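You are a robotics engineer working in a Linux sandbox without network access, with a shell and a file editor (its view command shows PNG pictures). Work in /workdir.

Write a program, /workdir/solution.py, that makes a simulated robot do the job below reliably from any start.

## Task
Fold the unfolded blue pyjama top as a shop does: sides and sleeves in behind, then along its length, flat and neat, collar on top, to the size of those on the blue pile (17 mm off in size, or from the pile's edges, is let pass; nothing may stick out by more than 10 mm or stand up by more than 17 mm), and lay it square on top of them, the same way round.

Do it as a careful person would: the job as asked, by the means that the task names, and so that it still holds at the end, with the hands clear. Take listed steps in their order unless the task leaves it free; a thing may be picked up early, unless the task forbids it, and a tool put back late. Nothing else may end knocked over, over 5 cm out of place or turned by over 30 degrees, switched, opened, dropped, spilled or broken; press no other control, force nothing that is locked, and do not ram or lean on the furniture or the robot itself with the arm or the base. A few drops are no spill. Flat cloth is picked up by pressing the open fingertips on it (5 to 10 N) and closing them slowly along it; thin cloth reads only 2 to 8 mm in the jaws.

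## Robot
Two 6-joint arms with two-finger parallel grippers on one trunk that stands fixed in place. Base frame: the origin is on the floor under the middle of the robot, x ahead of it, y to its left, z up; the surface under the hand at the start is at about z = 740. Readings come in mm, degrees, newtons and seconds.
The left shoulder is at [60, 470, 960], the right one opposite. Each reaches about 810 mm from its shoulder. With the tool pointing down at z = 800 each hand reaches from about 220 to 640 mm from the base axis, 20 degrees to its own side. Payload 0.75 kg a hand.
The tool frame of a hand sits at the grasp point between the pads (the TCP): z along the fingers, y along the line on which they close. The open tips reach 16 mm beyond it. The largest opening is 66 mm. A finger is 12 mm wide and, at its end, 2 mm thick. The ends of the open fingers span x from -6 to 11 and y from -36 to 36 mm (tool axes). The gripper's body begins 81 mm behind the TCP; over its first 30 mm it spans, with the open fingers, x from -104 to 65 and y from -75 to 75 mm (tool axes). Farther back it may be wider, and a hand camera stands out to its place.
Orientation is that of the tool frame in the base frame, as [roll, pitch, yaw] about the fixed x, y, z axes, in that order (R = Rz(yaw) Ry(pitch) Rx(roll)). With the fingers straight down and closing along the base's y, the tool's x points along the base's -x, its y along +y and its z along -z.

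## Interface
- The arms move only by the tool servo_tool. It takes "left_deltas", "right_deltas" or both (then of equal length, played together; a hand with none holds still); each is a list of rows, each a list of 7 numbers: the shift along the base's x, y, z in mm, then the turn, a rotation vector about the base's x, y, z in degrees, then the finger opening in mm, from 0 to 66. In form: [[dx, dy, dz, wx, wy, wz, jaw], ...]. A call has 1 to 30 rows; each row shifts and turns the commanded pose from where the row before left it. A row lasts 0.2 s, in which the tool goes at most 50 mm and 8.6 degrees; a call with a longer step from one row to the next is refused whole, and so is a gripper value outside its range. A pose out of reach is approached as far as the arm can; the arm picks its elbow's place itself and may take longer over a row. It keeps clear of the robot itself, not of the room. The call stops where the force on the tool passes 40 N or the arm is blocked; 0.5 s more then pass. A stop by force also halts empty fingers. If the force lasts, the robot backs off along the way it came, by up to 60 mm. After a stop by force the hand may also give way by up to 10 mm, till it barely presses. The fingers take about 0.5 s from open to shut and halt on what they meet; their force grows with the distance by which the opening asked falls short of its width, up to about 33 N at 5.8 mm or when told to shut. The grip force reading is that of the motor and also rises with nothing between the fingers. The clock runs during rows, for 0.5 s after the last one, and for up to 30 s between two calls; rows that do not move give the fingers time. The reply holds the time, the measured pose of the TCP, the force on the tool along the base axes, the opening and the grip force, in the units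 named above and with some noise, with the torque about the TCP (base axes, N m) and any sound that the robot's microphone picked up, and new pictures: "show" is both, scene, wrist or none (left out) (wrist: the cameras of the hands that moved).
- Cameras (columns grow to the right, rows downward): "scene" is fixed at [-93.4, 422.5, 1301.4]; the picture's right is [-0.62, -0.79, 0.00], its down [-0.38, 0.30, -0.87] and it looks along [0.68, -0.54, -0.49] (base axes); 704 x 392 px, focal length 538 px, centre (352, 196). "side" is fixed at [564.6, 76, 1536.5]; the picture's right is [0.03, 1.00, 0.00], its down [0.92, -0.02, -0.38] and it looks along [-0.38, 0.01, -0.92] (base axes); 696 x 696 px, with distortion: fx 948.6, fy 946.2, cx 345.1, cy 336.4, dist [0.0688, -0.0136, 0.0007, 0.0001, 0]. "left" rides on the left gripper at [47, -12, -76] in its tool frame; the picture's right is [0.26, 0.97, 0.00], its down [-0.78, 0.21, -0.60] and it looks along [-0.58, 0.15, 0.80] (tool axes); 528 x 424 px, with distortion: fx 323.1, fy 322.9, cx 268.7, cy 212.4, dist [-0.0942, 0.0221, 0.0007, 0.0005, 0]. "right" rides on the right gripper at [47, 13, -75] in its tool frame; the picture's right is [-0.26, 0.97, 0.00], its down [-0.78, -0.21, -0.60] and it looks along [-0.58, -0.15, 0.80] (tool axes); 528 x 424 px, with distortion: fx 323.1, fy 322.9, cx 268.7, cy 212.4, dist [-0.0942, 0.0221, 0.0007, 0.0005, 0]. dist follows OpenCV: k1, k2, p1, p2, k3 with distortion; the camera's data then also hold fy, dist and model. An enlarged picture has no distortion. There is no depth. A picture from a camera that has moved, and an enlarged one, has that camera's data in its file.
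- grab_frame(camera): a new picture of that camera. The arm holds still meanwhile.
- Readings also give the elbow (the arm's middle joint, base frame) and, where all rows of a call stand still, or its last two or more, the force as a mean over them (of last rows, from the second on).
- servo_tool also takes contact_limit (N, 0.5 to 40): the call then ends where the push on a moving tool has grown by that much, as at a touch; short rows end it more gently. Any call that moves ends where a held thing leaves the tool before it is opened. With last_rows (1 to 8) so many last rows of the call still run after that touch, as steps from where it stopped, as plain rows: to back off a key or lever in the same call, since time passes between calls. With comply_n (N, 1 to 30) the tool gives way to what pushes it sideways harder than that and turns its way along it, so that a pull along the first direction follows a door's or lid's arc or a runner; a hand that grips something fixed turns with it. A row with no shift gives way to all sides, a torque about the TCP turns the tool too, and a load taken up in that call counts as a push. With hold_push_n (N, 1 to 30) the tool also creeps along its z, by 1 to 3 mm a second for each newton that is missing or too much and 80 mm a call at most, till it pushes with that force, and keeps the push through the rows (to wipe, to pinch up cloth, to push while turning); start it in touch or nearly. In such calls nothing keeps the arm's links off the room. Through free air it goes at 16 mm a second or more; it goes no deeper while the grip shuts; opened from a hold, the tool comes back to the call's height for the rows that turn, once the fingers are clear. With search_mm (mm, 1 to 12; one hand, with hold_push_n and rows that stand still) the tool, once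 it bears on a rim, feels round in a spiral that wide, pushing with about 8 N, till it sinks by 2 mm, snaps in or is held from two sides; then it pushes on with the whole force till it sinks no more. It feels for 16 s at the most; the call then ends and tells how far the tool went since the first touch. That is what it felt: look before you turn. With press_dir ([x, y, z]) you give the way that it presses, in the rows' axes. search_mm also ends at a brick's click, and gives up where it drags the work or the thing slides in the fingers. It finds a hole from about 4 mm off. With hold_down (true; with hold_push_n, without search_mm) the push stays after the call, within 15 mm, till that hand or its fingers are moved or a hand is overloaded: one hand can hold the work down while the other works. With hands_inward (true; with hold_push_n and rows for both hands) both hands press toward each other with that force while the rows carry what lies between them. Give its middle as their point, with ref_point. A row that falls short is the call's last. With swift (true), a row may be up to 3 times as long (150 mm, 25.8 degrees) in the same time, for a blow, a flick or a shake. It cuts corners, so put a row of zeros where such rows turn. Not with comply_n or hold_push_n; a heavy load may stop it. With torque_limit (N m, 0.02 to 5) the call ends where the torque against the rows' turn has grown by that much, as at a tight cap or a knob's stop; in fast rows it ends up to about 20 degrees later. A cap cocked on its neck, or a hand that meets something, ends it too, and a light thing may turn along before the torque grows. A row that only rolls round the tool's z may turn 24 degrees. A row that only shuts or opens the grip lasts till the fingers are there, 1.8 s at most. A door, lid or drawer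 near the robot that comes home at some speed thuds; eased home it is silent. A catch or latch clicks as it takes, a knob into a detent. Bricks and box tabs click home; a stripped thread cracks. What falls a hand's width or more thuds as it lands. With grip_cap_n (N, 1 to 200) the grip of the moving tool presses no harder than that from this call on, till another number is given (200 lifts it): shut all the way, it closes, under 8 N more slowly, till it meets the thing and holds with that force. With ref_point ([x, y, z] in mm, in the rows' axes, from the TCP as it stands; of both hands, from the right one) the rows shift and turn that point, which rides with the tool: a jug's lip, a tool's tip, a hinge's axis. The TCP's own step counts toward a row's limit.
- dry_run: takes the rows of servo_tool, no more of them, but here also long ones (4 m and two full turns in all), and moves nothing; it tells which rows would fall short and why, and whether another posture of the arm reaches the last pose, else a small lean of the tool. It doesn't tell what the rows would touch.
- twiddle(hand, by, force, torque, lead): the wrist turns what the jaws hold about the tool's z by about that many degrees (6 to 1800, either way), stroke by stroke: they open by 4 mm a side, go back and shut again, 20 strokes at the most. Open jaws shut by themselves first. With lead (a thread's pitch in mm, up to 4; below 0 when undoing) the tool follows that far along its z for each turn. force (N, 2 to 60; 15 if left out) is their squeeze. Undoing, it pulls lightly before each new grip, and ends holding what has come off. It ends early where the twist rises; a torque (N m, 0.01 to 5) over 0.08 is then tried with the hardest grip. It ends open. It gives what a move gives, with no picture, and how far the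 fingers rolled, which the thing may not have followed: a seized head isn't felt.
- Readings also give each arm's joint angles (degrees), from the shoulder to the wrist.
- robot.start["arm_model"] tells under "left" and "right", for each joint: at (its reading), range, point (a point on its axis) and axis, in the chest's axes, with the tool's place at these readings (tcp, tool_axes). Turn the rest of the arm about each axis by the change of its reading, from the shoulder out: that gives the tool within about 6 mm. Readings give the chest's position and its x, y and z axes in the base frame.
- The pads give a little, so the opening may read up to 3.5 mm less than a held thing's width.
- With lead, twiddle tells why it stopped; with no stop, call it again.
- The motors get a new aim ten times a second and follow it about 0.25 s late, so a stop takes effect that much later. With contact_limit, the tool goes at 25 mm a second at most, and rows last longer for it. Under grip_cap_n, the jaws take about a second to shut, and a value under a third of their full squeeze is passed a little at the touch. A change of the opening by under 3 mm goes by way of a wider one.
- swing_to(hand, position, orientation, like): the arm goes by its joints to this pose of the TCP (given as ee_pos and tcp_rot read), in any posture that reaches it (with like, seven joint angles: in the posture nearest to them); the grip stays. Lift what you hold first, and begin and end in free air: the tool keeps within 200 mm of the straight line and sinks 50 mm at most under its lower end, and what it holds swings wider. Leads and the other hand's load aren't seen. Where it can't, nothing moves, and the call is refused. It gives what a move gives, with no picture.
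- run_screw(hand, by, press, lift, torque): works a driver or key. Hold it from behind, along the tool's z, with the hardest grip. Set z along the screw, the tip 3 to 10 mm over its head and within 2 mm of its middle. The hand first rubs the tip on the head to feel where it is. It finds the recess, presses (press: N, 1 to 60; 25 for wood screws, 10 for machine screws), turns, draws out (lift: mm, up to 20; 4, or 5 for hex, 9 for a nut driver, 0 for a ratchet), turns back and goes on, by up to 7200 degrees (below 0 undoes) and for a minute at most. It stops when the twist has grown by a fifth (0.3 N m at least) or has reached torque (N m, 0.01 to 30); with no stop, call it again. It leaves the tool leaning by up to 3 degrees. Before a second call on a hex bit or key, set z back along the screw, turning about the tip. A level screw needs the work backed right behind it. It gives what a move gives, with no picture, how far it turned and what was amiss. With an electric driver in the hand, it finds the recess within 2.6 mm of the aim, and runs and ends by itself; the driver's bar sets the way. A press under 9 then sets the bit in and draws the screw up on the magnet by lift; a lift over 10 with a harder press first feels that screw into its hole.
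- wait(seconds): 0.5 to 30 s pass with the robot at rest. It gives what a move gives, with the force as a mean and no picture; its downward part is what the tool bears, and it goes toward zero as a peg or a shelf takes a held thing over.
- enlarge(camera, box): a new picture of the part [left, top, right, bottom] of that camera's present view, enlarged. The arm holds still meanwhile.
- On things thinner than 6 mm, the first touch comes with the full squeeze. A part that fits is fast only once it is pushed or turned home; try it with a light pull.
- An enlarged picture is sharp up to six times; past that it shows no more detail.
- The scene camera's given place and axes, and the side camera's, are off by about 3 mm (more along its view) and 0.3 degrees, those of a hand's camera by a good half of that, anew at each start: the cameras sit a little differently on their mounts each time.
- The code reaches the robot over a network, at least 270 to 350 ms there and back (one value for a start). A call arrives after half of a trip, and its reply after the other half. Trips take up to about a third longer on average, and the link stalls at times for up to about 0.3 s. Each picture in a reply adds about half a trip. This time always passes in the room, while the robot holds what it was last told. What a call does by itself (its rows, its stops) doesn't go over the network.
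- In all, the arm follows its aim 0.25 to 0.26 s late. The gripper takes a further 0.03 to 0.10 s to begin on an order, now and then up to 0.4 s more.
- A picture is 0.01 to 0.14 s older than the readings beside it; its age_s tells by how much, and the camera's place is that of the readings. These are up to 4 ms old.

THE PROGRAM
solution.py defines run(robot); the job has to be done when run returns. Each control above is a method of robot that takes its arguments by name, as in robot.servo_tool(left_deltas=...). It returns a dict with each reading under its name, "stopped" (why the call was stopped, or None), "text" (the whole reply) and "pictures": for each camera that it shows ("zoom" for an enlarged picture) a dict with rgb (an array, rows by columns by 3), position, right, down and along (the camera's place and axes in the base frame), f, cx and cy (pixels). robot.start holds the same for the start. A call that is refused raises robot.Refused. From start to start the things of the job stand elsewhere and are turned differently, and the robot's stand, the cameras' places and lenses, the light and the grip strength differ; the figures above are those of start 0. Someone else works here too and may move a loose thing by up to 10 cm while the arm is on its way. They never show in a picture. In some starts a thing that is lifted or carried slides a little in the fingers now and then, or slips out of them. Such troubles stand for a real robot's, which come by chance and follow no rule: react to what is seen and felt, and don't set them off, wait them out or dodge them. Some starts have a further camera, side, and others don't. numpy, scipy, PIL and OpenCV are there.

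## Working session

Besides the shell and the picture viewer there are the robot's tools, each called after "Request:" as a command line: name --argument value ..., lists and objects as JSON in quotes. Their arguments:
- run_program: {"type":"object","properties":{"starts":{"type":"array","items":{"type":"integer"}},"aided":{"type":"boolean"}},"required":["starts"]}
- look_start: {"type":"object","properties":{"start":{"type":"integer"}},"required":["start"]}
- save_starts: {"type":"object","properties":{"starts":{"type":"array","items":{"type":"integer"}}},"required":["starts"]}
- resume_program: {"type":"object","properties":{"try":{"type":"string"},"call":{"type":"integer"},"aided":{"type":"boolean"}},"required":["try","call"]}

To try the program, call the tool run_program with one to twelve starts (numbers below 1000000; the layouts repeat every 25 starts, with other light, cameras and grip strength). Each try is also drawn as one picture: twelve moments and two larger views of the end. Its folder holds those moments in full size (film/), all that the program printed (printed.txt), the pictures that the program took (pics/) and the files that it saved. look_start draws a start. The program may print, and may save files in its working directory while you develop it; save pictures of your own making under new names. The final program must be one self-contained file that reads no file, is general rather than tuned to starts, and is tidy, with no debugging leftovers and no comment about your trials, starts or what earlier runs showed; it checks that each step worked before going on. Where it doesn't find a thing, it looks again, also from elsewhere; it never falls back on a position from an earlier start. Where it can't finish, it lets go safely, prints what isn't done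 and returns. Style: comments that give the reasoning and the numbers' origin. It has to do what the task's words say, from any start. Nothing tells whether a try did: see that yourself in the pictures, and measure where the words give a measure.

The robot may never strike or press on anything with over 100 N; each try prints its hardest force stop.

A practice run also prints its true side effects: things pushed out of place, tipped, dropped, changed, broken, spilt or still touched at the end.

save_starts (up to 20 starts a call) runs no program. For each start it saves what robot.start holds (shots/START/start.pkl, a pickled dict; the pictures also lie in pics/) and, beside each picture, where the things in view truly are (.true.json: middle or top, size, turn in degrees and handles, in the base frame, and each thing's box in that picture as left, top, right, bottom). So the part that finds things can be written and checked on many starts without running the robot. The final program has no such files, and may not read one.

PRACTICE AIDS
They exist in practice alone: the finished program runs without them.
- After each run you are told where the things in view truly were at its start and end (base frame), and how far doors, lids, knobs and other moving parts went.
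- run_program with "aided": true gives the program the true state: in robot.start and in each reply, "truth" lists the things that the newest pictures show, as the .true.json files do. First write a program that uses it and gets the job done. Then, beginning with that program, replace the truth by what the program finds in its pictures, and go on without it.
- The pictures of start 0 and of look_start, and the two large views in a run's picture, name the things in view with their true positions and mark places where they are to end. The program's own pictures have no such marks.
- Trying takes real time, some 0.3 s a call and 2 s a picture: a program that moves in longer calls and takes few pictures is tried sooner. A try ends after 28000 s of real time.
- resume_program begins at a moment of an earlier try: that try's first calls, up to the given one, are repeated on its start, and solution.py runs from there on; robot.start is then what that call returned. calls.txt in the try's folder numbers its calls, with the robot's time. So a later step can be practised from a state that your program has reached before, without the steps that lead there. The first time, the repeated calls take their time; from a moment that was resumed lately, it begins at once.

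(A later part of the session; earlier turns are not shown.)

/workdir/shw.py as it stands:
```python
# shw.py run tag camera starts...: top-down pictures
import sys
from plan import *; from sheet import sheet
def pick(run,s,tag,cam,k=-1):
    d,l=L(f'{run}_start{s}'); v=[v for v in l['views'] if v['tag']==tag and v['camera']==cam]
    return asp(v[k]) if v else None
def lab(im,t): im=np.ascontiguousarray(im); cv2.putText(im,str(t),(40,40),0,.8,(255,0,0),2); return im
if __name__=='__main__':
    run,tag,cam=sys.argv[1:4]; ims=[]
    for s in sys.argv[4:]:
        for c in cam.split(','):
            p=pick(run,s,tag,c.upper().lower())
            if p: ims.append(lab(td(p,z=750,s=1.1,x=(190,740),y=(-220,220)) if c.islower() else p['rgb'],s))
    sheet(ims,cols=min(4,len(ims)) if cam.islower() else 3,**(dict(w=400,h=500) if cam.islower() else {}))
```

```bash
cd /workdir && cat dev/p1_arm.py dev/p4_motion.py
```

```text
"""Fold a pyjama top as a shop does, and lay it on the pile.

The top lies on its front, its collar toward the robot. It is slid straight, each side is folded
onto its back by the cuff, and the shoulders are laid over the hem, which brings the collar on top,
pointing away as on the pile. One hand then takes it by its side and draws it onto the pile.
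Every step is aimed by the cameras and checked by them or by the jaws. Units are mm and degrees.
"""
import numpy as np
import cv2
from scipy.spatial.transform import Rotation

UP = np.array([0.0, 0.0, 1.0])
TIP = 16.0            # the fingertips reach this far beyond the TCP
WIDE_OPEN = 66.0


class Trouble(Exception):
    """A step that could not be done; the text says which."""


class Stopped(Trouble):
    """The robot ended a move early: it met something, or what it held has left the fingers."""


def turn(rotvec_deg):
    return Rotation.from_rotvec(rotvec_deg, degrees=True).as_matrix()


def turn_of(matrix):
    return Rotation.from_matrix(matrix).as_rotvec(degrees=True)


def heading(angle_deg):
    """The level unit vector with this angle from the base's x."""
    return np.array([np.cos(np.radians(angle_deg)), np.sin(np.radians(angle_deg)), 0.0])


def angle_of(vector):
    return float(np.degrees(np.arctan2(vector[1], vector[0])))


def wrap(angle_deg):
    return (angle_deg + 180.0) % 360.0 - 180.0


def tool(yaw=0.0, lean=0.0, toward=0.0):
    """Tool axes: fingers down and closing along y, turned by yaw, then the tips leaned toward a heading."""
    return turn(lean * heading(toward - 90.0)) @ turn(yaw * UP) @ np.diag([-1.0, 1.0, -1.0])


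class Arm:
    """One arm: its kinematics, the errors of its readings, and the command it was last given.

    The motors' readings are off by a fixed angle in each joint, which the
    calibration finds. All planning is in true poses of the point between the
    fingertips; this class turns those into the rows of servo_tool.
    """

    JOINTS = [0, 1, 3, 4, 5, 6]     # the third entry of the readings is a dummy
    HAND = 216.0                    # from the wrist's joint to the fingertips, by the arm's model
    REACH = 586.0                   # of the wrist: 606 stretched, but the shoulder's range ends before that
    # The joints' response in free air: friction leaves each LAG degrees behind its command, and the
    # arm's weight adds SAG. Both grow with each mm that the hand reaches out from the joint.
    LAG = np.array([0.15, 0.34, 0.44, 0.08, 0.22, 0.17])
    LAG_PER_MM = np.array([0.0, 0.0016, 0.0, 0.0, 0.0, 0.0])
    SAG = np.array([0.0, 0.2, -0.36, 0.0, 0.0, 0.0])
    SAG_PER_MM = np.array([0.0, 0.0032, 0.0, 0.003, 0.0, 0.0])

    def __init__(self, name, start):
        self.name = name
        self.side = 1.0 if name == "left" else -1.0
        model, chest = start["arm_model"][name], np.array(start["chest position"])
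        self.at = np.array(model["at"])[self.JOINTS]
        axis = np.array(model["axis"])[self.JOINTS]
        self.axis = axis / np.linalg.norm(axis, axis=1)[:, None]
        self.point = np.array(model["point"])[self.JOINTS] + chest
        self.limits = np.array(model["range"])[self.JOINTS].T
        self.tcp0 = np.array(model["tcp"]) + chest
        self.axes0 = Rotation.from_matrix(np.array(model["tool_axes"]).T).as_matrix()
        self.shoulder = self.point[1]
        self.offset = np.zeros(6)       # true joint angles less read ones
        self.drag = np.zeros(6)         # -1..1: the way each joint last moved
        self.jaw = WIDE_OPEN
        self.read(start)
        self.reset_command()

    def forward(self, joints):
        """TCP, tool axes and Jacobian (mm and degrees per degree)."""
        rot, shift, axes, points = np.eye(3), np.zeros(3), [], []
        for axis, point, step in zip(self.axis, self.point, turn(self.axis * (joints - self.at)[:, None])):
            axes.append(rot @ axis)
            points.append(rot @ point + shift)
            shift = shift + rot @ (point - step @ point)
            rot = rot @ step
        tcp, axes = rot @ self.tcp0 + shift, np.array(axes)
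        return tcp, rot @ self.axes0, np.vstack([np.radians(np.cross(axes, tcp - np.array(points))).T, axes.T])

    def inverse(self, tcp, axes, joints):
        """Joint angles for a pose, by damped Newton steps from a guess, and what is left of the error."""
        weight = np.array([1.0, 1.0, 1.0, 3.0, 3.0, 3.0])     # a degree counts as 3 mm, the hand being 200 mm long
        for _ in range(30):
            place, rot, jacobian = self.forward(joints)
            error = np.r_[tcp - place, turn_of(axes @ rot.T)] * weight
            if np.abs(error).max() < 0.03:
                break
            jacobian = jacobian * weight[:, None]
            step = np.linalg.solve(jacobian.T @ jacobian + 0.01 * np.eye(6), jacobian.T @ error)
            joints = np.clip(joints + step / max(1.0, np.abs(step).max() / 15.0), *self.limits)
        return joints, float(np.linalg.norm(error))

    def within_reach(self, tip, axes, toward=None):
        """These tool axes, the tips leaned away from the shoulder (or toward a heading) as far as the reach demands."""
        toward = angle_of(tip - self.shoulder) if toward is None else toward
        for lean in range(60):
            leaned = turn(lean * heading(toward - 90.0)) @ axes
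            if np.linalg.norm(tip - self.shoulder - self.HAND * leaned[:, 2]) < self.REACH:
                break
        return leaned

    def read(self, reply):
        self.joints = np.array(reply[self.name + "_joint angles"])[self.JOINTS]
        self.gap = reply[self.name + "_finger_gap"]
        self.force = np.array(reply[self.name + "_force"])   #dev

    def pose(self):
        """The true point between the fingertips and the true tool axes."""
        tcp, axes, _ = self.forward(self.joints + self.offset)
        return tcp + TIP * axes[:, 2], axes

    def lead(self, joints):
        """By how many degrees the command has to run ahead of these joint angles."""
        levers = np.degrees(self.forward(joints)[2][2])
        return (self.LAG + self.LAG_PER_MM * np.abs(levers)) * self.drag + self.SAG + self.SAG_PER_MM * levers

    def rows(self, path, stride=1.0):
        """Rows for a path of (tip, axes, jaw), the command running ahead by each joint's lag."""
        rows, joints = [], self.joints
        for tip, axes, jaw in path:
            goal = self.inverse(tip - TIP * axes[:, 2], axes, joints + self.offset)[0] - self.offset
            self.drag = np.clip(self.drag + (goal - joints) / 0.3, -1.0, 1.0)
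            joints = goal
            place, rot, _ = self.forward(joints + self.lead(joints))
            shift, spin = place - self.command[0], turn_of(rot @ self.command[1].T)
            share = stride / max(stride, np.linalg.norm(shift) / 49.5, np.linalg.norm(spin) / 8.5)    # a row's limits
            self.command = (self.command[0] + share * shift, turn(share * spin) @ self.command[1])
            self.aim, self.jaw = (tip, axes), float(np.clip(jaw, 0.0, WIDE_OPEN))
            rows.append([*(share * shift).tolist(), *(share * spin).tolist(), self.jaw])
        return rows

    def learn(self, gain):
        """After a move through free air, the arm's place shows where the robot's command truly is."""
        place, rot, _ = self.forward(self.joints + self.lead(self.joints))
        gains = np.array([gain, gain, 1.0 if self.unsure else gain])      # unsure: the robot has changed its height
        self.command = (self.command[0] + gains * (place - self.command[0]),
                        turn(gain * turn_of(rot @ self.command[1].T)) @ self.command[1])
        self.unsure = False

    def reset_command(self):
        """At the start and after a stop, the command is where the arm stands."""
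        self.command = self.forward(self.joints + self.lead(self.joints))[:2]
        self.aim, self.unsure = self.pose(), True


# ---------------------------------------------------------------- moving

class Rig:
    """The robot with its two arms and its eyes."""

    def __init__(self, robot):
        self.robot = robot
        self.left, self.right = Arm("left", robot.start), Arm("right", robot.start)
        self.arms = [self.left, self.right]
        self.eyes = Eyes(robot.start, {arm.name: arm for arm in self.arms})

    def take(self, reply):
        if "left_joint angles" in reply:
            for arm in self.arms:
                arm.read(reply)
        return self.eyes.views(reply)

    def grab(self, *cameras):
        return [view for camera in cameras if camera in self.eyes.cameras
                for view in self.take(self.robot.grab_frame(camera=camera))]

    @staticmethod
    def paths(ways, pace):
        """One pose a row through each arm's waypoints (tip, axes, jaw); the arms pass them together."""
        paths = {arm: [] for arm in ways}
        now = {arm: (*arm.aim, arm.jaw) for arm in ways}
        for k in range(max(len(way) for way in ways.values())):
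            goals = {arm: way[min(k, len(way) - 1)] for arm, way in ways.items()}
            goals = {arm: (tip, arm.within_reach(tip, axes), jaw) for arm, (tip, axes, jaw) in goals.items()}
            spins = {arm: turn_of(goals[arm][1] @ now[arm][1].T) for arm in ways}
            count = int(np.ceil(max(max(np.linalg.norm(goals[arm][0] - now[arm][0]) / pace,
                                        np.linalg.norm(spins[arm]) / 7.0, 1.0) for arm in ways) - 0.05))
            for arm, (tip, _, jaw) in goals.items():
                tip0, axes0, jaw0 = now[arm]
                paths[arm] += [(tip0 + (tip - tip0) * s, turn(spins[arm] * s) @ axes0, jaw)
                               for s in np.arange(1, count + 1) / count]
            now = goals
        return paths

    @staticmethod
    def check(reply, arms):
        if reply["stopped"]:
            for arm in arms:
                arm.reset_command()
            raise Stopped("a move was stopped: " + reply["stopped"])

    def move(self, ways, pace=42.0, show="none", rest=0, gain=0.5):
        """Go through the waypoints at pace mm a row, rest for some rows, and give the views asked for."""
        swift = pace > 50.0
        paths = {arm: path + path[-1:] * rest for arm, path in self.paths(ways, pace).items()}
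        rows = {arm: arm.rows(path, 3.0 if swift else 1.0) for arm, path in paths.items()}
        count = len(next(iter(rows.values())))
        for first in range(0, count, 30):
            reply = self.robot.servo_tool(show=show if first + 30 >= count else "none", swift=swift,
                                          **{arm.name + "_deltas": r[first:first + 30] for arm, r in rows.items()})
            views = self.take(reply)
            self.check(reply, ways)
        for arm in ways if gain else ():
            arm.learn(gain)
        return views

    def press(self, paths, force):
        """Follow paths of (tip, axes, jaw), one pose a row, while the tools press down with this force.

        Only the steps from each path's first pose on count, so the hands go on from where they are.
        """
        rows = {}
        for arm, path in paths.items():
            tcps = [tip - TIP * axes[:, 2] for tip, axes, _ in path]
            rows[arm.name + "_deltas"] = [[*(tcps[k] - tcps[k - 1]).tolist(), *turn_of(path[k][1] @ path[k - 1][1].T).tolist(),
                                           float(path[k][2])] for k in range(1, len(path))]
            arm.command = (arm.command[0] + tcps[-1] - tcps[0], path[-1][1] @ path[0][1].T @ arm.command[1])
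            arm.jaw = float(path[-1][2])
        reply = self.robot.servo_tool(hold_push_n=force, press_dir=[0, 0, -1], show="none", **rows)
        self.take(reply)
        self.check(reply, paths)
        for arm, path in paths.items():
            # The robot has sunk the command by itself: some 1.5 mm for each newton, the joints being soft.
            arm.drag[1], arm.unsure = 1.0, True
            arm.command[0][2] = arm.forward(arm.joints + arm.lead(arm.joints))[0][2] - 1.5 * force
            arm.aim = arm.pose()
```

```bash
cd /workdir && cat dev/p2_vision.py dev/p3_shapes.py
```

```text
# ---------------------------------------------------------------- seeing

class View:
    """A picture, the place of its camera, and the points where blue cloth borders on the table."""

    def __init__(self, picture, camera, arm=None):
        self.camera, self.arm = camera, arm
        self.rgb = picture["rgb"]
        self.lens = np.array([[picture["f"], 0, picture["cx"]], [0, picture.get("fy", picture["f"]), picture["cy"]],
                              [0, 0, 1.0]])
        self.dist = np.array(picture.get("dist", np.zeros(5)), float)
        self.given = (np.array(picture["position"], float),
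                      np.array([picture["right"], picture["down"], picture["along"]], float).T)
        if arm is not None:     # keep a hand camera's place in the tool's frame
            self.joints = arm.joints
            tcp, axes, _ = arm.forward(self.joints)
            self.given = (axes.T @ (self.given[0] - tcp), axes.T @ self.given[1])

    def segment(self, cast):
        """Sort the pixels; cast is the ratio of blue to red that this camera gives to white."""
        smooth = cv2.GaussianBlur(self.rgb.astype(np.float32), (0, 0), 0.9)
        red, blue = smooth[..., 0] * cast, smooth[..., 2]
        # The cloth has 1.73 times as much blue as red and the table as much of each; the
        # robot's black parts stay under 58 of 255.
        self.lit = smooth.max(axis=2) > 58
        self.cloth = cv2.morphologyEx(((blue > 1.32 * red) & self.lit).astype(np.uint8), cv2.MORPH_OPEN,
                                      np.ones((3, 3), np.uint8))
        self.bare = self.lit & (blue < 1.2 * red)
        contours = [c[:, 0] for c in cv2.findContours(self.cloth, cv2.RETR_LIST, cv2.CHAIN_APPROX_NONE)[0]
                    if len(c) > 60]
        pixels = np.vstack([c[::3] for c in contours] + [np.zeros((0, 2))]).astype(np.float32)
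        along = np.vstack([(np.roll(c, -3, 0) - np.roll(c, 3, 0))[::3] for c in contours] + [np.zeros((0, 2))])
        outward = np.c_[-along[:, 1], along[:, 0]] / np.maximum(np.linalg.norm(along, axis=1), 1e-6)[:, None]
        self.edge = self.outward = np.zeros((0, 3))
        if len(pixels) == 0:
            return
        # Across a true edge the surplus of blue falls to nothing while red rises; where a
        # finger hides the cloth, red falls too. The edge is where half of the surplus is gone.
        steps = np.arange(-4.0, 5.1, 1.0)
        probe = (pixels[:, None] + steps[:, None] * outward[:, None]).astype(np.float32)
        surplus, reds = (cv2.remap(layer, probe, None, cv2.INTER_LINEAR, borderValue=0) for layer in (blue - red, red))
        inside, outside = surplus[:, :2].mean(axis=1), surplus[:, -2:].mean(axis=1)
        good = (inside > 15) & (outside < 0.35 * inside)
        good &= (reds[:, -2:].min(axis=1) > 1.1 * reds[:, :2].mean(axis=1)) & (reds[:, 0] > 0)
        good &= reds.min(axis=1) > 0.55 * reds[:, 0]
        level = (surplus - outside[:, None]) / np.maximum(inside - outside, 1.0)[:, None]
        shift = steps[0] - 0.5 + np.clip(2.0 * level - 0.5, 0.0, 1.0).sum(axis=1)
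        if good.any():
            pixels = (pixels + shift[:, None] * outward)[good]
            self.edge = self.rays(pixels)
            self.outward = self.rays(pixels + outward[good]) - self.edge

    def rays(self, pixels):
        """Directions through pixels, in the camera's axes."""
        flat = cv2.undistortPoints(np.asarray(pixels, float).reshape(-1, 1, 2), self.lens, self.dist)[:, 0]
        return np.c_[flat, np.ones(len(flat))]

    def place(self, mount):
        """Put the camera where it truly is, given the error of its mount (a shift and a turn)."""
        self.origin, self.axes = self.given[0] + mount[:3], turn(mount[3:]) @ self.given[1]
        self.frame = np.eye(3)
        if self.arm is not None:
            self.tcp, self.frame, self.jacobian = self.arm.forward(self.joints + self.arm.offset)
            self.origin, self.axes = self.tcp + self.frame @ self.origin, self.frame @ self.axes

    def on_plane(self, rays, height):
        """Where rays meet a level plane, and their course for each mm of height."""
        ways = rays @ self.axes.T
        drift = ways / np.minimum(ways[:, 2:], -1e-3)
        return self.origin + drift * (height - self.origin[2]), drift

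    def sample(self, layer, points):
        """A layer of the picture at points of the room; 0 where they are out of view."""
        local = (points - self.origin) @ self.axes
        depth = np.maximum(local[..., 2], 1e-3)
        x, y = local[..., 0] / depth, local[..., 1] / depth
        r2 = np.minimum(x * x + y * y, 4.0)
        k1, k2, p1, p2, _ = self.dist
        grow = 1 + k1 * r2 + k2 * r2 * r2
        u = self.lens[0, 0] * (x * grow + 2 * p1 * x * y + p2 * (r2 + 2 * x * x)) + self.lens[0, 2]
        v = self.lens[1, 1] * (y * grow + 2 * p2 * x * y + p1 * (r2 + 2 * y * y)) + self.lens[1, 2]
        grid = np.clip(np.stack([u, v], axis=-1), -9.0, 9999.0).astype(np.float32)
        grid[r2 >= 4.0] = -9.0
        return cv2.remap(layer, grid, None, cv2.INTER_LINEAR, borderValue=0)


def place_points(points, pose):
    """Points of a thing's own frame in the base frame; pose is x, y and the turn in degrees."""
    points = np.array(points, float)
    points[..., :2] = points[..., :2] @ turn(pose[2] * UP)[:2, :2].T + pose[:2]
    return points


def own_points(points, pose):
    return (np.asarray(points, float)[..., :2] - pose[:2]) @ turn(pose[2] * UP)[:2, :2]


def nearest_side(ground, drift, outward, polygon, use=None):
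    """For each ray the nearest side of an anticlockwise polygon that faces the same way as its edge.

    A ray meets the table at ground and lies drift farther on for each mm of height.
    Gives the side, how far along it the ray passes, its outward normal and the distance.
    """
    sides = np.roll(polygon, -1, axis=0) - polygon
    heights, sides = polygon[:, 2] + sides[:, 2] / 2, sides[:, :2]
    normals = np.c_[sides[:, 1], -sides[:, 0]] / np.linalg.norm(sides, axis=1)[:, None]
    offsets = ground[:, None] + drift[:, None] * heights[:, None] - polygon[:, :2]
    share = np.clip((offsets * sides).sum(axis=2) / (sides * sides).sum(axis=1), 0.0, 1.0)
    distance = np.linalg.norm(offsets - share[..., None] * sides, axis=2)
    distance[outward @ normals.T < 0.7 * np.linalg.norm(outward, axis=1)[:, None]] = 1e4
    if use is not None:
        distance[:, ~use] = 1e4
    side, each = distance.argmin(axis=1), np.arange(len(ground))
    return side, share[each, side], normals[side], distance[each, side]


class Eyes:
    """Takes pictures and fits outlines to them, and with the outlines the errors of arms and cameras."""

    # How far off each thing may be: a joint's reading in degrees, a camera's mount in mm and degrees.
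    JOINT_SPREAD = [1.0, 0.8, 1.0, 2.5, 2.0, 2.0]
    HAND_MOUNT_SPREAD = [1.5, 1.5, 1.5, 0.25, 0.25, 0.25]
    FIXED_MOUNT_SPREAD = [3.0, 3.0, 5.0, 0.3, 0.3, 0.3]

    def __init__(self, start, arms):
        self.arms = arms
        self.cameras = list(start["pictures"])
        self.slots, spread = {}, []
        for key, values in ([((name, "joints"), self.JOINT_SPREAD) for name in arms]
                            + [((c, "mount"), self.HAND_MOUNT_SPREAD if c in arms else self.FIXED_MOUNT_SPREAD)
                               for c in self.cameras] + [("table", [2.0])]):
            self.slots[key] = slice(len(spread), len(spread) + len(values))
            spread += values
        self.errors = np.zeros(len(spread))
        self.certainty = np.diag(np.array(spread) ** -2.0)
        self.cast = {}
        for camera, picture in start["pictures"].items():      # the white table is the reddest thing in view
            pixels = cv2.GaussianBlur(picture["rgb"].astype(np.float32), (0, 0), 1.5).reshape(-1, 3)
            grey = pixels[np.abs(np.log((pixels[:, 2] + 1) / (pixels[:, 0] + 1))) < 0.3]
            white = grey[grey[:, 0] > np.percentile(grey[:, 0], 93)]
            self.cast[camera] = float(np.median(white[:, 2] / white[:, 0]))

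    @property
    def table(self):
        return 740.0 + float(self.errors[self.slots["table"]][0])

    def views(self, reply):
        found = []
        for camera, picture in reply["pictures"].items():
            view = View(picture, camera, self.arms.get(camera))
            view.segment(self.cast[camera])
            found.append(view)
        self.place(found)
        return found

    def place(self, views):
        for name, arm in self.arms.items():
            arm.offset = self.errors[self.slots[name, "joints"]].copy()
        for view in views:
            view.place(self.errors[self.slots[view.camera, "mount"]])

    def plan(self, views, points):
        """For a grid of points: 1 where the views show cloth, -1 where bare table, 0 where neither."""
        votes = sum(v.sample(v.cloth.astype(np.float32) - v.bare, points) for v in views)
        return np.clip(votes, -1.0, 1.0)

    def fit(self, views, outline, guess, spread, gates=(25, 12, 6, 4, 3), calibrate=False, use=None):
        """Fit the numbers of outline(numbers), corners with their heights over the table, to the views' edges.

        Gauss-Newton; edge points farther off than the gate of a round are left out.
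        With calibrate, the errors of arms and cameras are fitted along and kept.
        Gives the numbers and the edge points that were matched.
        """
        guess, count = np.array(guess, float), len(self.errors)
        numbers, known = guess.copy(), self.errors.copy()
        free = slice(0 if calibrate else count, None)
        for gate in gates:
            self.place(views)
            polygon = outline(numbers)
            moves = np.stack([(outline(numbers + 0.01 * e) - polygon) / 0.01 for e in np.eye(len(numbers))], axis=-1)
            normal = np.diag(np.r_[np.zeros(count), np.array(spread, float) ** -2.0])
            normal[:count, :count] = self.certainty
            pull = normal @ np.r_[known - self.errors, guess - numbers]
            matched = [np.zeros((0, 2))]
            for view in views:
                ground, drift = view.on_plane(view.edge, self.table)
                outward = view.on_plane(view.edge + view.outward, self.table)[0] - ground
                side, share, n, distance = nearest_side(ground[:, :2], drift[:, :2], outward[:, :2], polygon, use)
                near = distance < gate
                if near.sum() < 5:
                    continue
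                ground, drift, outward, side, share, n = (a[near] for a in (ground, drift, outward, side, share, n))
                after = (side + 1) % len(polygon)
                points = ground + drift * (polygon[side, 2] * (1 - share) + polygon[after, 2] * share)[:, None]
                miss = ((points - polygon[side])[:, :2] * n).sum(axis=1)
                # How the miss changes when the ray is shifted, then when the camera is shifted and turned.
                slope = np.c_[n, -(n * drift[:, :2]).sum(axis=1)]
                rows = np.zeros((len(miss), len(pull)))
                twist = np.radians(np.cross(points - view.origin, slope))
                rows[:, self.slots[view.camera, "mount"]] = np.c_[slope @ view.frame, twist @ view.frame]
                if view.arm is not None:
                    twist = np.radians(np.cross(points - view.tcp, slope))
                    rows[:, self.slots[view.camera, "joints"]] = np.c_[slope, twist] @ view.jacobian
                rows[:, self.slots["table"]] = -slope[:, 2:]
                moved = moves[side] * (1 - share)[:, None, None] + moves[after] * share[:, None, None]
                rows[:, count:] = -(moved * slope[..., None]).sum(axis=1)
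                # A point is good to about a pixel, and to the cloth's thickness where seen at a slant. Its
                # neighbours share its error, so a picture counts as no more than 40 independent points.
                error2 = 0.5 + (outward * outward).sum(axis=1) * 0.5 + 2.0 * slope[:, 2] ** 2
                weight = (1 - (distance[near] / gate) ** 2) ** 2 / error2 * min(0.4, 40.0 / len(miss))
                normal += rows.T @ (rows * weight[:, None])
                pull -= rows.T @ (miss * weight)
                matched.append(points[:, :2])
            covariance = np.linalg.inv(normal[free, free])
            step = covariance @ pull[free]
            numbers += step[-len(numbers):]
            if calibrate:
                self.errors += step[:count]
        if calibrate:
            self.certainty = np.linalg.inv(covariance[:count, :count])
        self.place(views)
        return numbers, np.vstack(matched)


# ---------------------------------------------------------------- the top's shape

# The left half of a short-sleeved top, in its own frame: the origin is the middle of the hem and
# the collar lies toward -x. Hem corner, armpit, the cuff's two ends (the outer one is blunt),
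# shoulder, the collar's foot and tip, and the neckline. The fit scales it to the top that is seen.
HALF_TOP = np.array([(0, 166), (-263, 166), (-247, 202.5), (-339, 260), (-348, 251), (-381, 196.5), (-410, 140),
                     (-440, 64), (-451, 53), (-438, 32), (-434, 0)], float)
FLAT_HEIGHT = 4.0       # of the flat top's edge over the table


def top_outline(numbers):
    """numbers: x, y, turn, and by how many percent the top is longer and wider than HALF_TOP."""
    whole = np.vstack([HALF_TOP, HALF_TOP[-2::-1] * [1, -1]])
    return place_points(np.c_[whole * (1 + numbers[3:5] / 100.0), np.full(len(whole), FLAT_HEIGHT)], numbers)


def table_grid(height, cell, x=(100.0, 800.0), y=(-560.0, 720.0)):
    xs, ys = np.meshgrid(np.arange(*x, cell), np.arange(*y, cell), indexing="ij")
    return np.dstack([xs, ys, np.full_like(xs, height)])


def search(eyes, views, outline, ignore=None, turns=range(-180, 180, 5)):
    """A rough pose of an outline: it is slid and turned over the plan of the table.

    Cloth counts for a pose just inside the outline and against it just outside; the
    middle is left out, as a print may be white. Cloth within the polygon ignore is left out too.
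    """
    cell, reach, band = 8.0, 44, np.ones((9, 9), np.uint8)
    grid = table_grid(eyes.table + outline[:, 2].mean(), cell)
    plan = eyes.plan(views, grid)
    if ignore is not None:
        cv2.fillPoly(plan, [np.round((ignore[:, :2] - grid[0, 0, :2]) / cell)[:, ::-1].astype(np.int32)], 0.0)
    plan, middle = np.pad(plan, reach), (outline.max(axis=0) + outline.min(axis=0)) / 2
    best = (-np.inf, None)
    for angle in turns:
        origin = -place_points(middle, [0, 0, angle])[:2]
        corners = place_points(outline, [*origin, angle])[:, 1::-1] / cell + reach
        shape = cv2.fillPoly(np.zeros((2 * reach + 1,) * 2, np.float32), [np.round(corners).astype(np.int32)], 1.0)
        score = cv2.matchTemplate(plan, 2 * shape - cv2.erode(shape, band) - cv2.dilate(shape, band), cv2.TM_CCORR)
        row, column = np.unravel_index(score.argmax(), score.shape)
        if score[row, column] > best[0]:
            best = (score[row, column], np.r_[grid[row, column, :2] + origin, angle])
    return best[1]


def marks_along(outline):
    """Points every 5 mm or so along an anticlockwise outline, and the outward direction at each."""
    marks, normals = [], []
    for start, end in zip(outline, np.roll(outline, -1, axis=0)):
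        count, normal = int(np.linalg.norm(end - start) / 5.0) + 1, np.cross(end - start, UP)
        marks.append(np.linspace(start, end, count, endpoint=False))
        normals.append(np.tile(normal / np.linalg.norm(normal), (count, 1)))
    return np.vstack(marks), np.vstack(normals)


def coverage(outline, matched):
    """The share of an outline's length along which edge points were found."""
    if len(matched) == 0:
        return 0.0
    marks = marks_along(outline)[0]
    return float((np.linalg.norm(marks[:, None, :2] - matched, axis=2).min(axis=1) < 8.0).mean())


MOVED = 0.15        # misplaced() is next to nothing for a flat thing in its place, and a sixth once it is 20 mm off


def misplaced(eyes, views, outline):
    """The share of the probes in view, 12 mm inside and outside an outline, that show table for cloth or cloth for table."""
    marks, normals = marks_along(outline + eyes.table * UP)
    votes = eyes.plan(views, np.stack([marks - 12.0 * normals, marks + 12.0 * normals])) * [[1], [-1]]
    return float((votes < -0.5).sum() / max(20, (np.abs(votes) > 0.5).sum()))


ROLL_HEIGHT = 11.0      # a fold rolls to about twice this height, and is widest half-way up


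def shoulder_line(half_width):
    """How far from the hem the shoulder's edge lies at this distance from the middle."""
    return float(np.interp(half_width, HALF_TOP[7:4:-1, 1], HALF_TOP[7:4:-1, 0]))


def strip_outline(numbers):
    """The top with its sides folded in: x, y, turn, then the half-widths at hem, middle and shoulder, left and right."""
    halves = []
    for side, (hem, middle, shoulder) in ((1, numbers[3:6]), (-1, numbers[6:9])):
        half = np.array([(0, hem - 30, FLAT_HEIGHT), (0, hem, ROLL_HEIGHT), (-200, middle, ROLL_HEIGHT),
                         (shoulder_line(shoulder), shoulder, ROLL_HEIGHT)]
                        + [(u, v, FLAT_HEIGHT) for u, v in HALF_TOP[7:]])
        halves.append(half * [1, side, 1])
    return place_points(np.vstack([halves[0], halves[1][-2::-1]]), numbers)


def lower_outline(numbers):
    """The hem's end of that strip: x, y, turn, and the half-widths at the hem and 170 mm from it."""
    half = np.array([(0, numbers[3] - 30, FLAT_HEIGHT), (0, numbers[3], ROLL_HEIGHT), (-170, numbers[4], ROLL_HEIGHT)])
    return place_points(np.vstack([half, half[::-1] * [1, -1, 1]]), numbers)


def packet_outline(numbers, base=0.0):
    """A folded top, its collar toward +x: x, y and turn of its middle, length and width."""
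    end, side = numbers[3] / 2, numbers[4] / 2
    tip = HALF_TOP[:, 0].min()
    half = np.array([(end + tip - u, v, 14.0) for u, v in HALF_TOP[:6:-1]]
                    + [(end + tip - shoulder_line(side), side, 18.0), (-end + 12, side, 18.0), (-end, side - 25, 16.0)])
    return place_points(np.vstack([half, half[:0:-1] * [1, -1, 1]]) + base * UP, numbers)


def collar_outline(numbers):
    """The collar's end of a folded top, which lies on the table: x, y and turn of the neckline's middle, half-width."""
    neck, side = HALF_TOP[-1, 0], numbers[3]
    half = np.array([(neck - u, v, 5.0) for u, v in HALF_TOP[:6:-1]]
                    + [(neck - shoulder_line(side), side, 8.0), (-32, side, 12.0)])
    return place_points(np.vstack([half, half[:0:-1] * [1, -1, 1]]), numbers)


FOLDED = np.array([229.0, 189.0])       # length and width of the tops on the pile
PILE_HEIGHT = 42.0                      # two of them
# The left half of a top on the pile, seen from above: neckline, collar, shoulder, side and fold.
HALF_FOLDED = np.array([(96, 0), (99, 28), (108, 51), (97, 61), (88, 88), (-98, 88), (-109, 72), (-114, 35)], float)


def pile_outline(numbers):
    """numbers: x, y and turn of the upper top, its collar toward +x, and by how many percent it is larger."""
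    whole = np.vstack([HALF_FOLDED, HALF_FOLDED[:0:-1] * [1, -1]]) * (1 + numbers[3] / 100.0)
    return place_points(np.c_[whole, np.full(len(whole), PILE_HEIGHT - 8.0)], numbers)
```

```bash
cd /workdir && sed -n 262,286p dev/p5_task.py; ls; ls runs 2>/dev/null | tail -3; cat ev3.py; cat ev4.py; cat fin.py
```

```text
def fold_side(rig, arm, top, tip):
    """Take the cuff over the fold line on a flat arc, so that it never lifts the body, and lay it down."""
    radius = tip[1] - SLEEVE_BITE - 2 - FOLD_V

    def on_arc(share):
        angle = np.pi * share
        along = np.interp(share, [0, 0.2, 0.5, 0.8, 1], [0, 1.5, 5, 5, FOLD_DU]) * (tip[1] - FOLD_V) / (SLEEVE_TIP[1] - FOLD_V)
        height = 8 + 10 * share + 0.6 * radius * np.sin(angle) * (1 - 0.3 * abs(np.cos(angle)))
        point = [tip[0] + along, arm.side * (FOLD_V + radius * np.cos(angle)), rig.eyes.table + height]
        return place_points(point, top), tool(top[2]), 0.0

    mark("over")   #dev
    try:
        rig.move({arm: [on_arc(share) for share in np.arange(1, 9) / 10]}, pace=40)
        rig.move({arm: [on_arc(0.9), on_arc(1.0)]}, pace=20, rest=1)
    except Stopped:
        pass    # the next look shows where the sleeve has fallen
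    (point, axes), onward = arm.aim, heading(top[2] - arm.side * 90)
    mark("open")   #dev
    # The hand goes on by half the opening, so that the finger on the sleeve's side does not push it back.
    rig.move({arm: [(point + 12 * onward, axes, 30.0)]}, pace=6, rest=1, gain=0)
    rig.move({arm: [(point + 14 * onward + 45 * UP, axes, 30.0), lookout(arm, y=220, z=900)]}, pace=40)

__pycache__
camfit.py
colors.py
dev
dev_020
dev_021
dev_022
dev_023
dev_024
dev_026
dev_027
ev.py
ev3.py
ev4.py
fake.py
fin.py
final_027.py
geo.py
jerr.py
jf4.py
jf5.py
jfit.py
jfit2.py
jfit3.py
kfit.py
leaflets.json
mk.sh
mkfinal.sh
mont.py
mos.py
off.py
pics
pk.py
plan.py
pv.py
runs
sh.py
sh2.py
sheet.py
shots
shw.py
solution.py
st.py
start0
summ.py
sv.py
sv2.py
sv3.py
t_bfit.py
t_bfit2.py
t_bias.py
t_bite.py
t_cal.py
t_chk.py
t_col.py
t_fl.py
t_hang.py
t_hem.py
t_hem2.py
t_model.py
t_off.py
t_oth.py
t_pile.py
t_pv.py
t_pv2.py
t_rot.py
t_shape.py
t_shear.py
t_sq.py
t_strip.py
t_tap.py
tips.py
tips2.py
tmpl.py
tr.py
029_start759
029_start760
029_start761
# ev3.py run [starts]: the end, top-down in the frame of the pile as the camera saw it before
from ev import *
import glob
run=sys.argv[1]; ims=[]
for d in sorted(glob.glob(f'runs/{run}_start*')):
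    s=d.split('start')[1]
    if sys.argv[2:] and s not in sys.argv[2:]: continue
    p=pick(run,s,'pile3','left')
    if p is None: continue
    ims.append(lab(own(p,num(run,s,'pile')[:3],797,r=(150,130)),s))
sheet(ims,cols=4,w=380,h=438)
# ev4.py run [starts]: for runs without a log. Last picture top-down in the frame of the pile as seen before (raw camera pose)
import sys,glob,json,cv2,numpy as np
from pv import own,lab,sheet
g={}; exec(open('final_027.py').read(),g)
def pic(f):
    p=json.load(open(f[:-4]+'.json')); p['rgb']=cv2.imread(f)[:,:,::-1].copy(); return p
def pile_in(p,p0):
    eyes=g['Eyes'](dict(pictures={'cam':p0}),{}); views=eyes.views(dict(pictures={'cam':p}))
    rough=g['search'](eyes,views,g['pile_outline'](np.zeros(4)),np.array([[100,-600],[900,-600],[900,215],[100,215.]])); fits=[]
    for about in (0,180):
        pile,m=eyes.fit(views,g['pile_outline'],[*(rough+[0,0,about]),0],[20,20,8,3],gates=(25,15,10,6,4,3,2.5)); fits.append((g['coverage'](g['pile_outline'](pile),m),pile))
    return max(fits,key=lambda f:f[0])[1]
if __name__=='__main__':
  run=sys.argv[1]; ims=[]
  for d in sorted(glob.glob(f'runs/{run}_start*')):
    s=d.split('start')[1]
    if sys.argv[2:] and s not in sys.argv[2:]: continue
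    fs=sorted(glob.glob(d+'/pics/*_left.png')); P=[pic(f) for f in fs]; last=P[-1]
    before=[p for p in P[1:-1] if np.linalg.norm(np.subtract(p['position'],last['position']))<25]
    # the latest look from there before the top was brought
    k=[i for i,p in enumerate(P) if any(p is q for q in before)]; first=P[k[1]] if len(k)>1 and k[0]<6 else P[k[0]]
    pile=pile_in(first,P[0]); ims.append(lab(own(last,pile[:3],797,r=(150,130)),s))
  sheet(ims,cols=min(4,len(ims)),w=380,h=438)
# fin.py run: final truth in the pile's frame
from ev import *
import glob
np.set_printoptions(precision=0,suppress=True,linewidth=220)
def fr(p,pose):
    c,s=np.cos(np.radians(pose[2])),np.sin(np.radians(pose[2])); p=np.array(p,float); d=p[...,:2]-pose[:2]
    return np.stack([d[...,0]*c+d[...,1]*s,-d[...,0]*s+d[...,1]*c],-1).round().astype(int)
if __name__=='__main__':
  run=sys.argv[1]
  for d in sorted(glob.glob(f'runs/{run}_start*')):
    s=d.split('start')[1]; l=pickle.load(open(d+'/log.pkl','rb')); pl=truepile(run,s); T={}
    for n,g,t in l['truths']:
        if t['name'].startswith('unf') and 'own_corners' in t: T[g]=t; last=t
    t=last; oc=fr(t['own_corners'],pl); nk=fr(t['neck'],pl)
    print(s,'cor',*fr(t['corners'],pl),'hem',*oc[:2],'tips',*oc[2:],'nk',nk,'shear',nk[1]-oc[:2,1].mean(),'z',*[f"{T[k]['top_z']-(740 if k[0]=='s' else 782):.0f}" for k in T if k in('survey2a','survey2','pile1') or k[:2]=='t_'][:],f"{t['top_z']-782:.0f}")
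```

```bash
cd /workdir && for s in 758 753 756; do echo == $s; cut -c1-170 runs/029_start$s/printed.txt | head -50; done; ls runs/029_start758 runs/029_start758/film; cat ev.py pv.py
```

```text
== 758
Not done: laying the top square on the pile (it measures 227 by 217 mm, its edges within 18 mm of the pile's).
== 753
Not done: laying the top square on the pile (it measures 225 by 201 mm, its edges within 18 mm of the pile's).
== 756
The folded top lies on the pile: it measures 223 by 176 mm, its edges within 9 mm of the pile's.
runs/029_start758:
calls.txt
film
film.png
log.pkl
log.txt
pics
printed.txt
solution.py

runs/029_start758/film:
00_0s.png
01_15s.png
02_28s.png
03_45s.png
04_64s.png
05_80s.png
06_102s.png
07_120s.png
08_143s.png
09_168s.png
10_199s.png
11_234s.png
# ev.py run starts: packet on the table and on the pile, top-down in their own frames
from pv import *
import re
def num(run,s,word):
    ls=[l for l in open(f'runs/{run}_start{s}/log.txt') if l.startswith(word+' [')]
    return np.array(ls[-1][ls[-1].index('[')+1:ls[-1].index(']')].split(),float) if ls else None
def truepile(run,s):
    d,l=L(f'{run}_start{s}'); t=[t for n,g,t in l['truths'] if t['name'].startswith('folded') and t['centre'][2]>765]
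    return np.r_[t[-1]['centre'][:2],t[-1]['yaw']+90] if t else pilepose(s)
if __name__=='__main__':
    run=sys.argv[1]; a=[]; b=[]
    for s in sys.argv[2:]:
        p=pick(run,s,'pile1','left'); q=pick(run,s,'survey2','left'); pk=num(run,s,'packet')
        if p is None: continue
        a.append(lab(own(q,pk,765,r=(160,135)),s)); b.append(lab(own(p,truepile(run,s),800,r=(160,135)),s))
    n=min(5,len(a)); ims=[]
    for i in range(0,len(a),n):
        for r in (a,b): ims+=r[i:i+n]+[np.zeros((9,9,3),'u1')]*(n-len(r[i:i+n]))
    sheet(ims,cols=n,w=300,h=355)
from shw import *
from tmpl import truth
def own(p,pose,z,r=(150,130),s=.5):
    U,V=np.meshgrid(np.arange(r[0],-r[0],-s),np.arange(r[1],-r[1],-s),indexing='ij')
    c,sn=np.cos(np.radians(pose[2])),np.sin(np.radians(pose[2]))
    P=np.stack([pose[0]+U*c-V*sn,pose[1]+U*sn+V*c,np.full_like(U,z)],-1)
    uv,d=geo.proj(p,P); im=cv2.remap(p['rgb'],uv[...,0].astype('f4'),uv[...,1].astype('f4'),cv2.INTER_LINEAR)
    cv2.rectangle(im,(int((r[1]-94.5)/s),int((r[0]-114.5)/s)),(int((r[1]+94.5)/s),int((r[0]+114.5)/s)),(255,255,0),1)
    return im
def pilepose(s):
    t=truth(int(s)%25)[1][0]; return np.r_[t['centre'][:2],t['yaw']+90]
if __name__=='__main__':
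    ims=[]
    for k in (0,1):
      for s in (107,110,124):
        ims.append(lab(own(pick('009',s,'pile0','left',k),pilepose(s),776),s))
    sheet(ims,cols=3,w=440,h=508)
```

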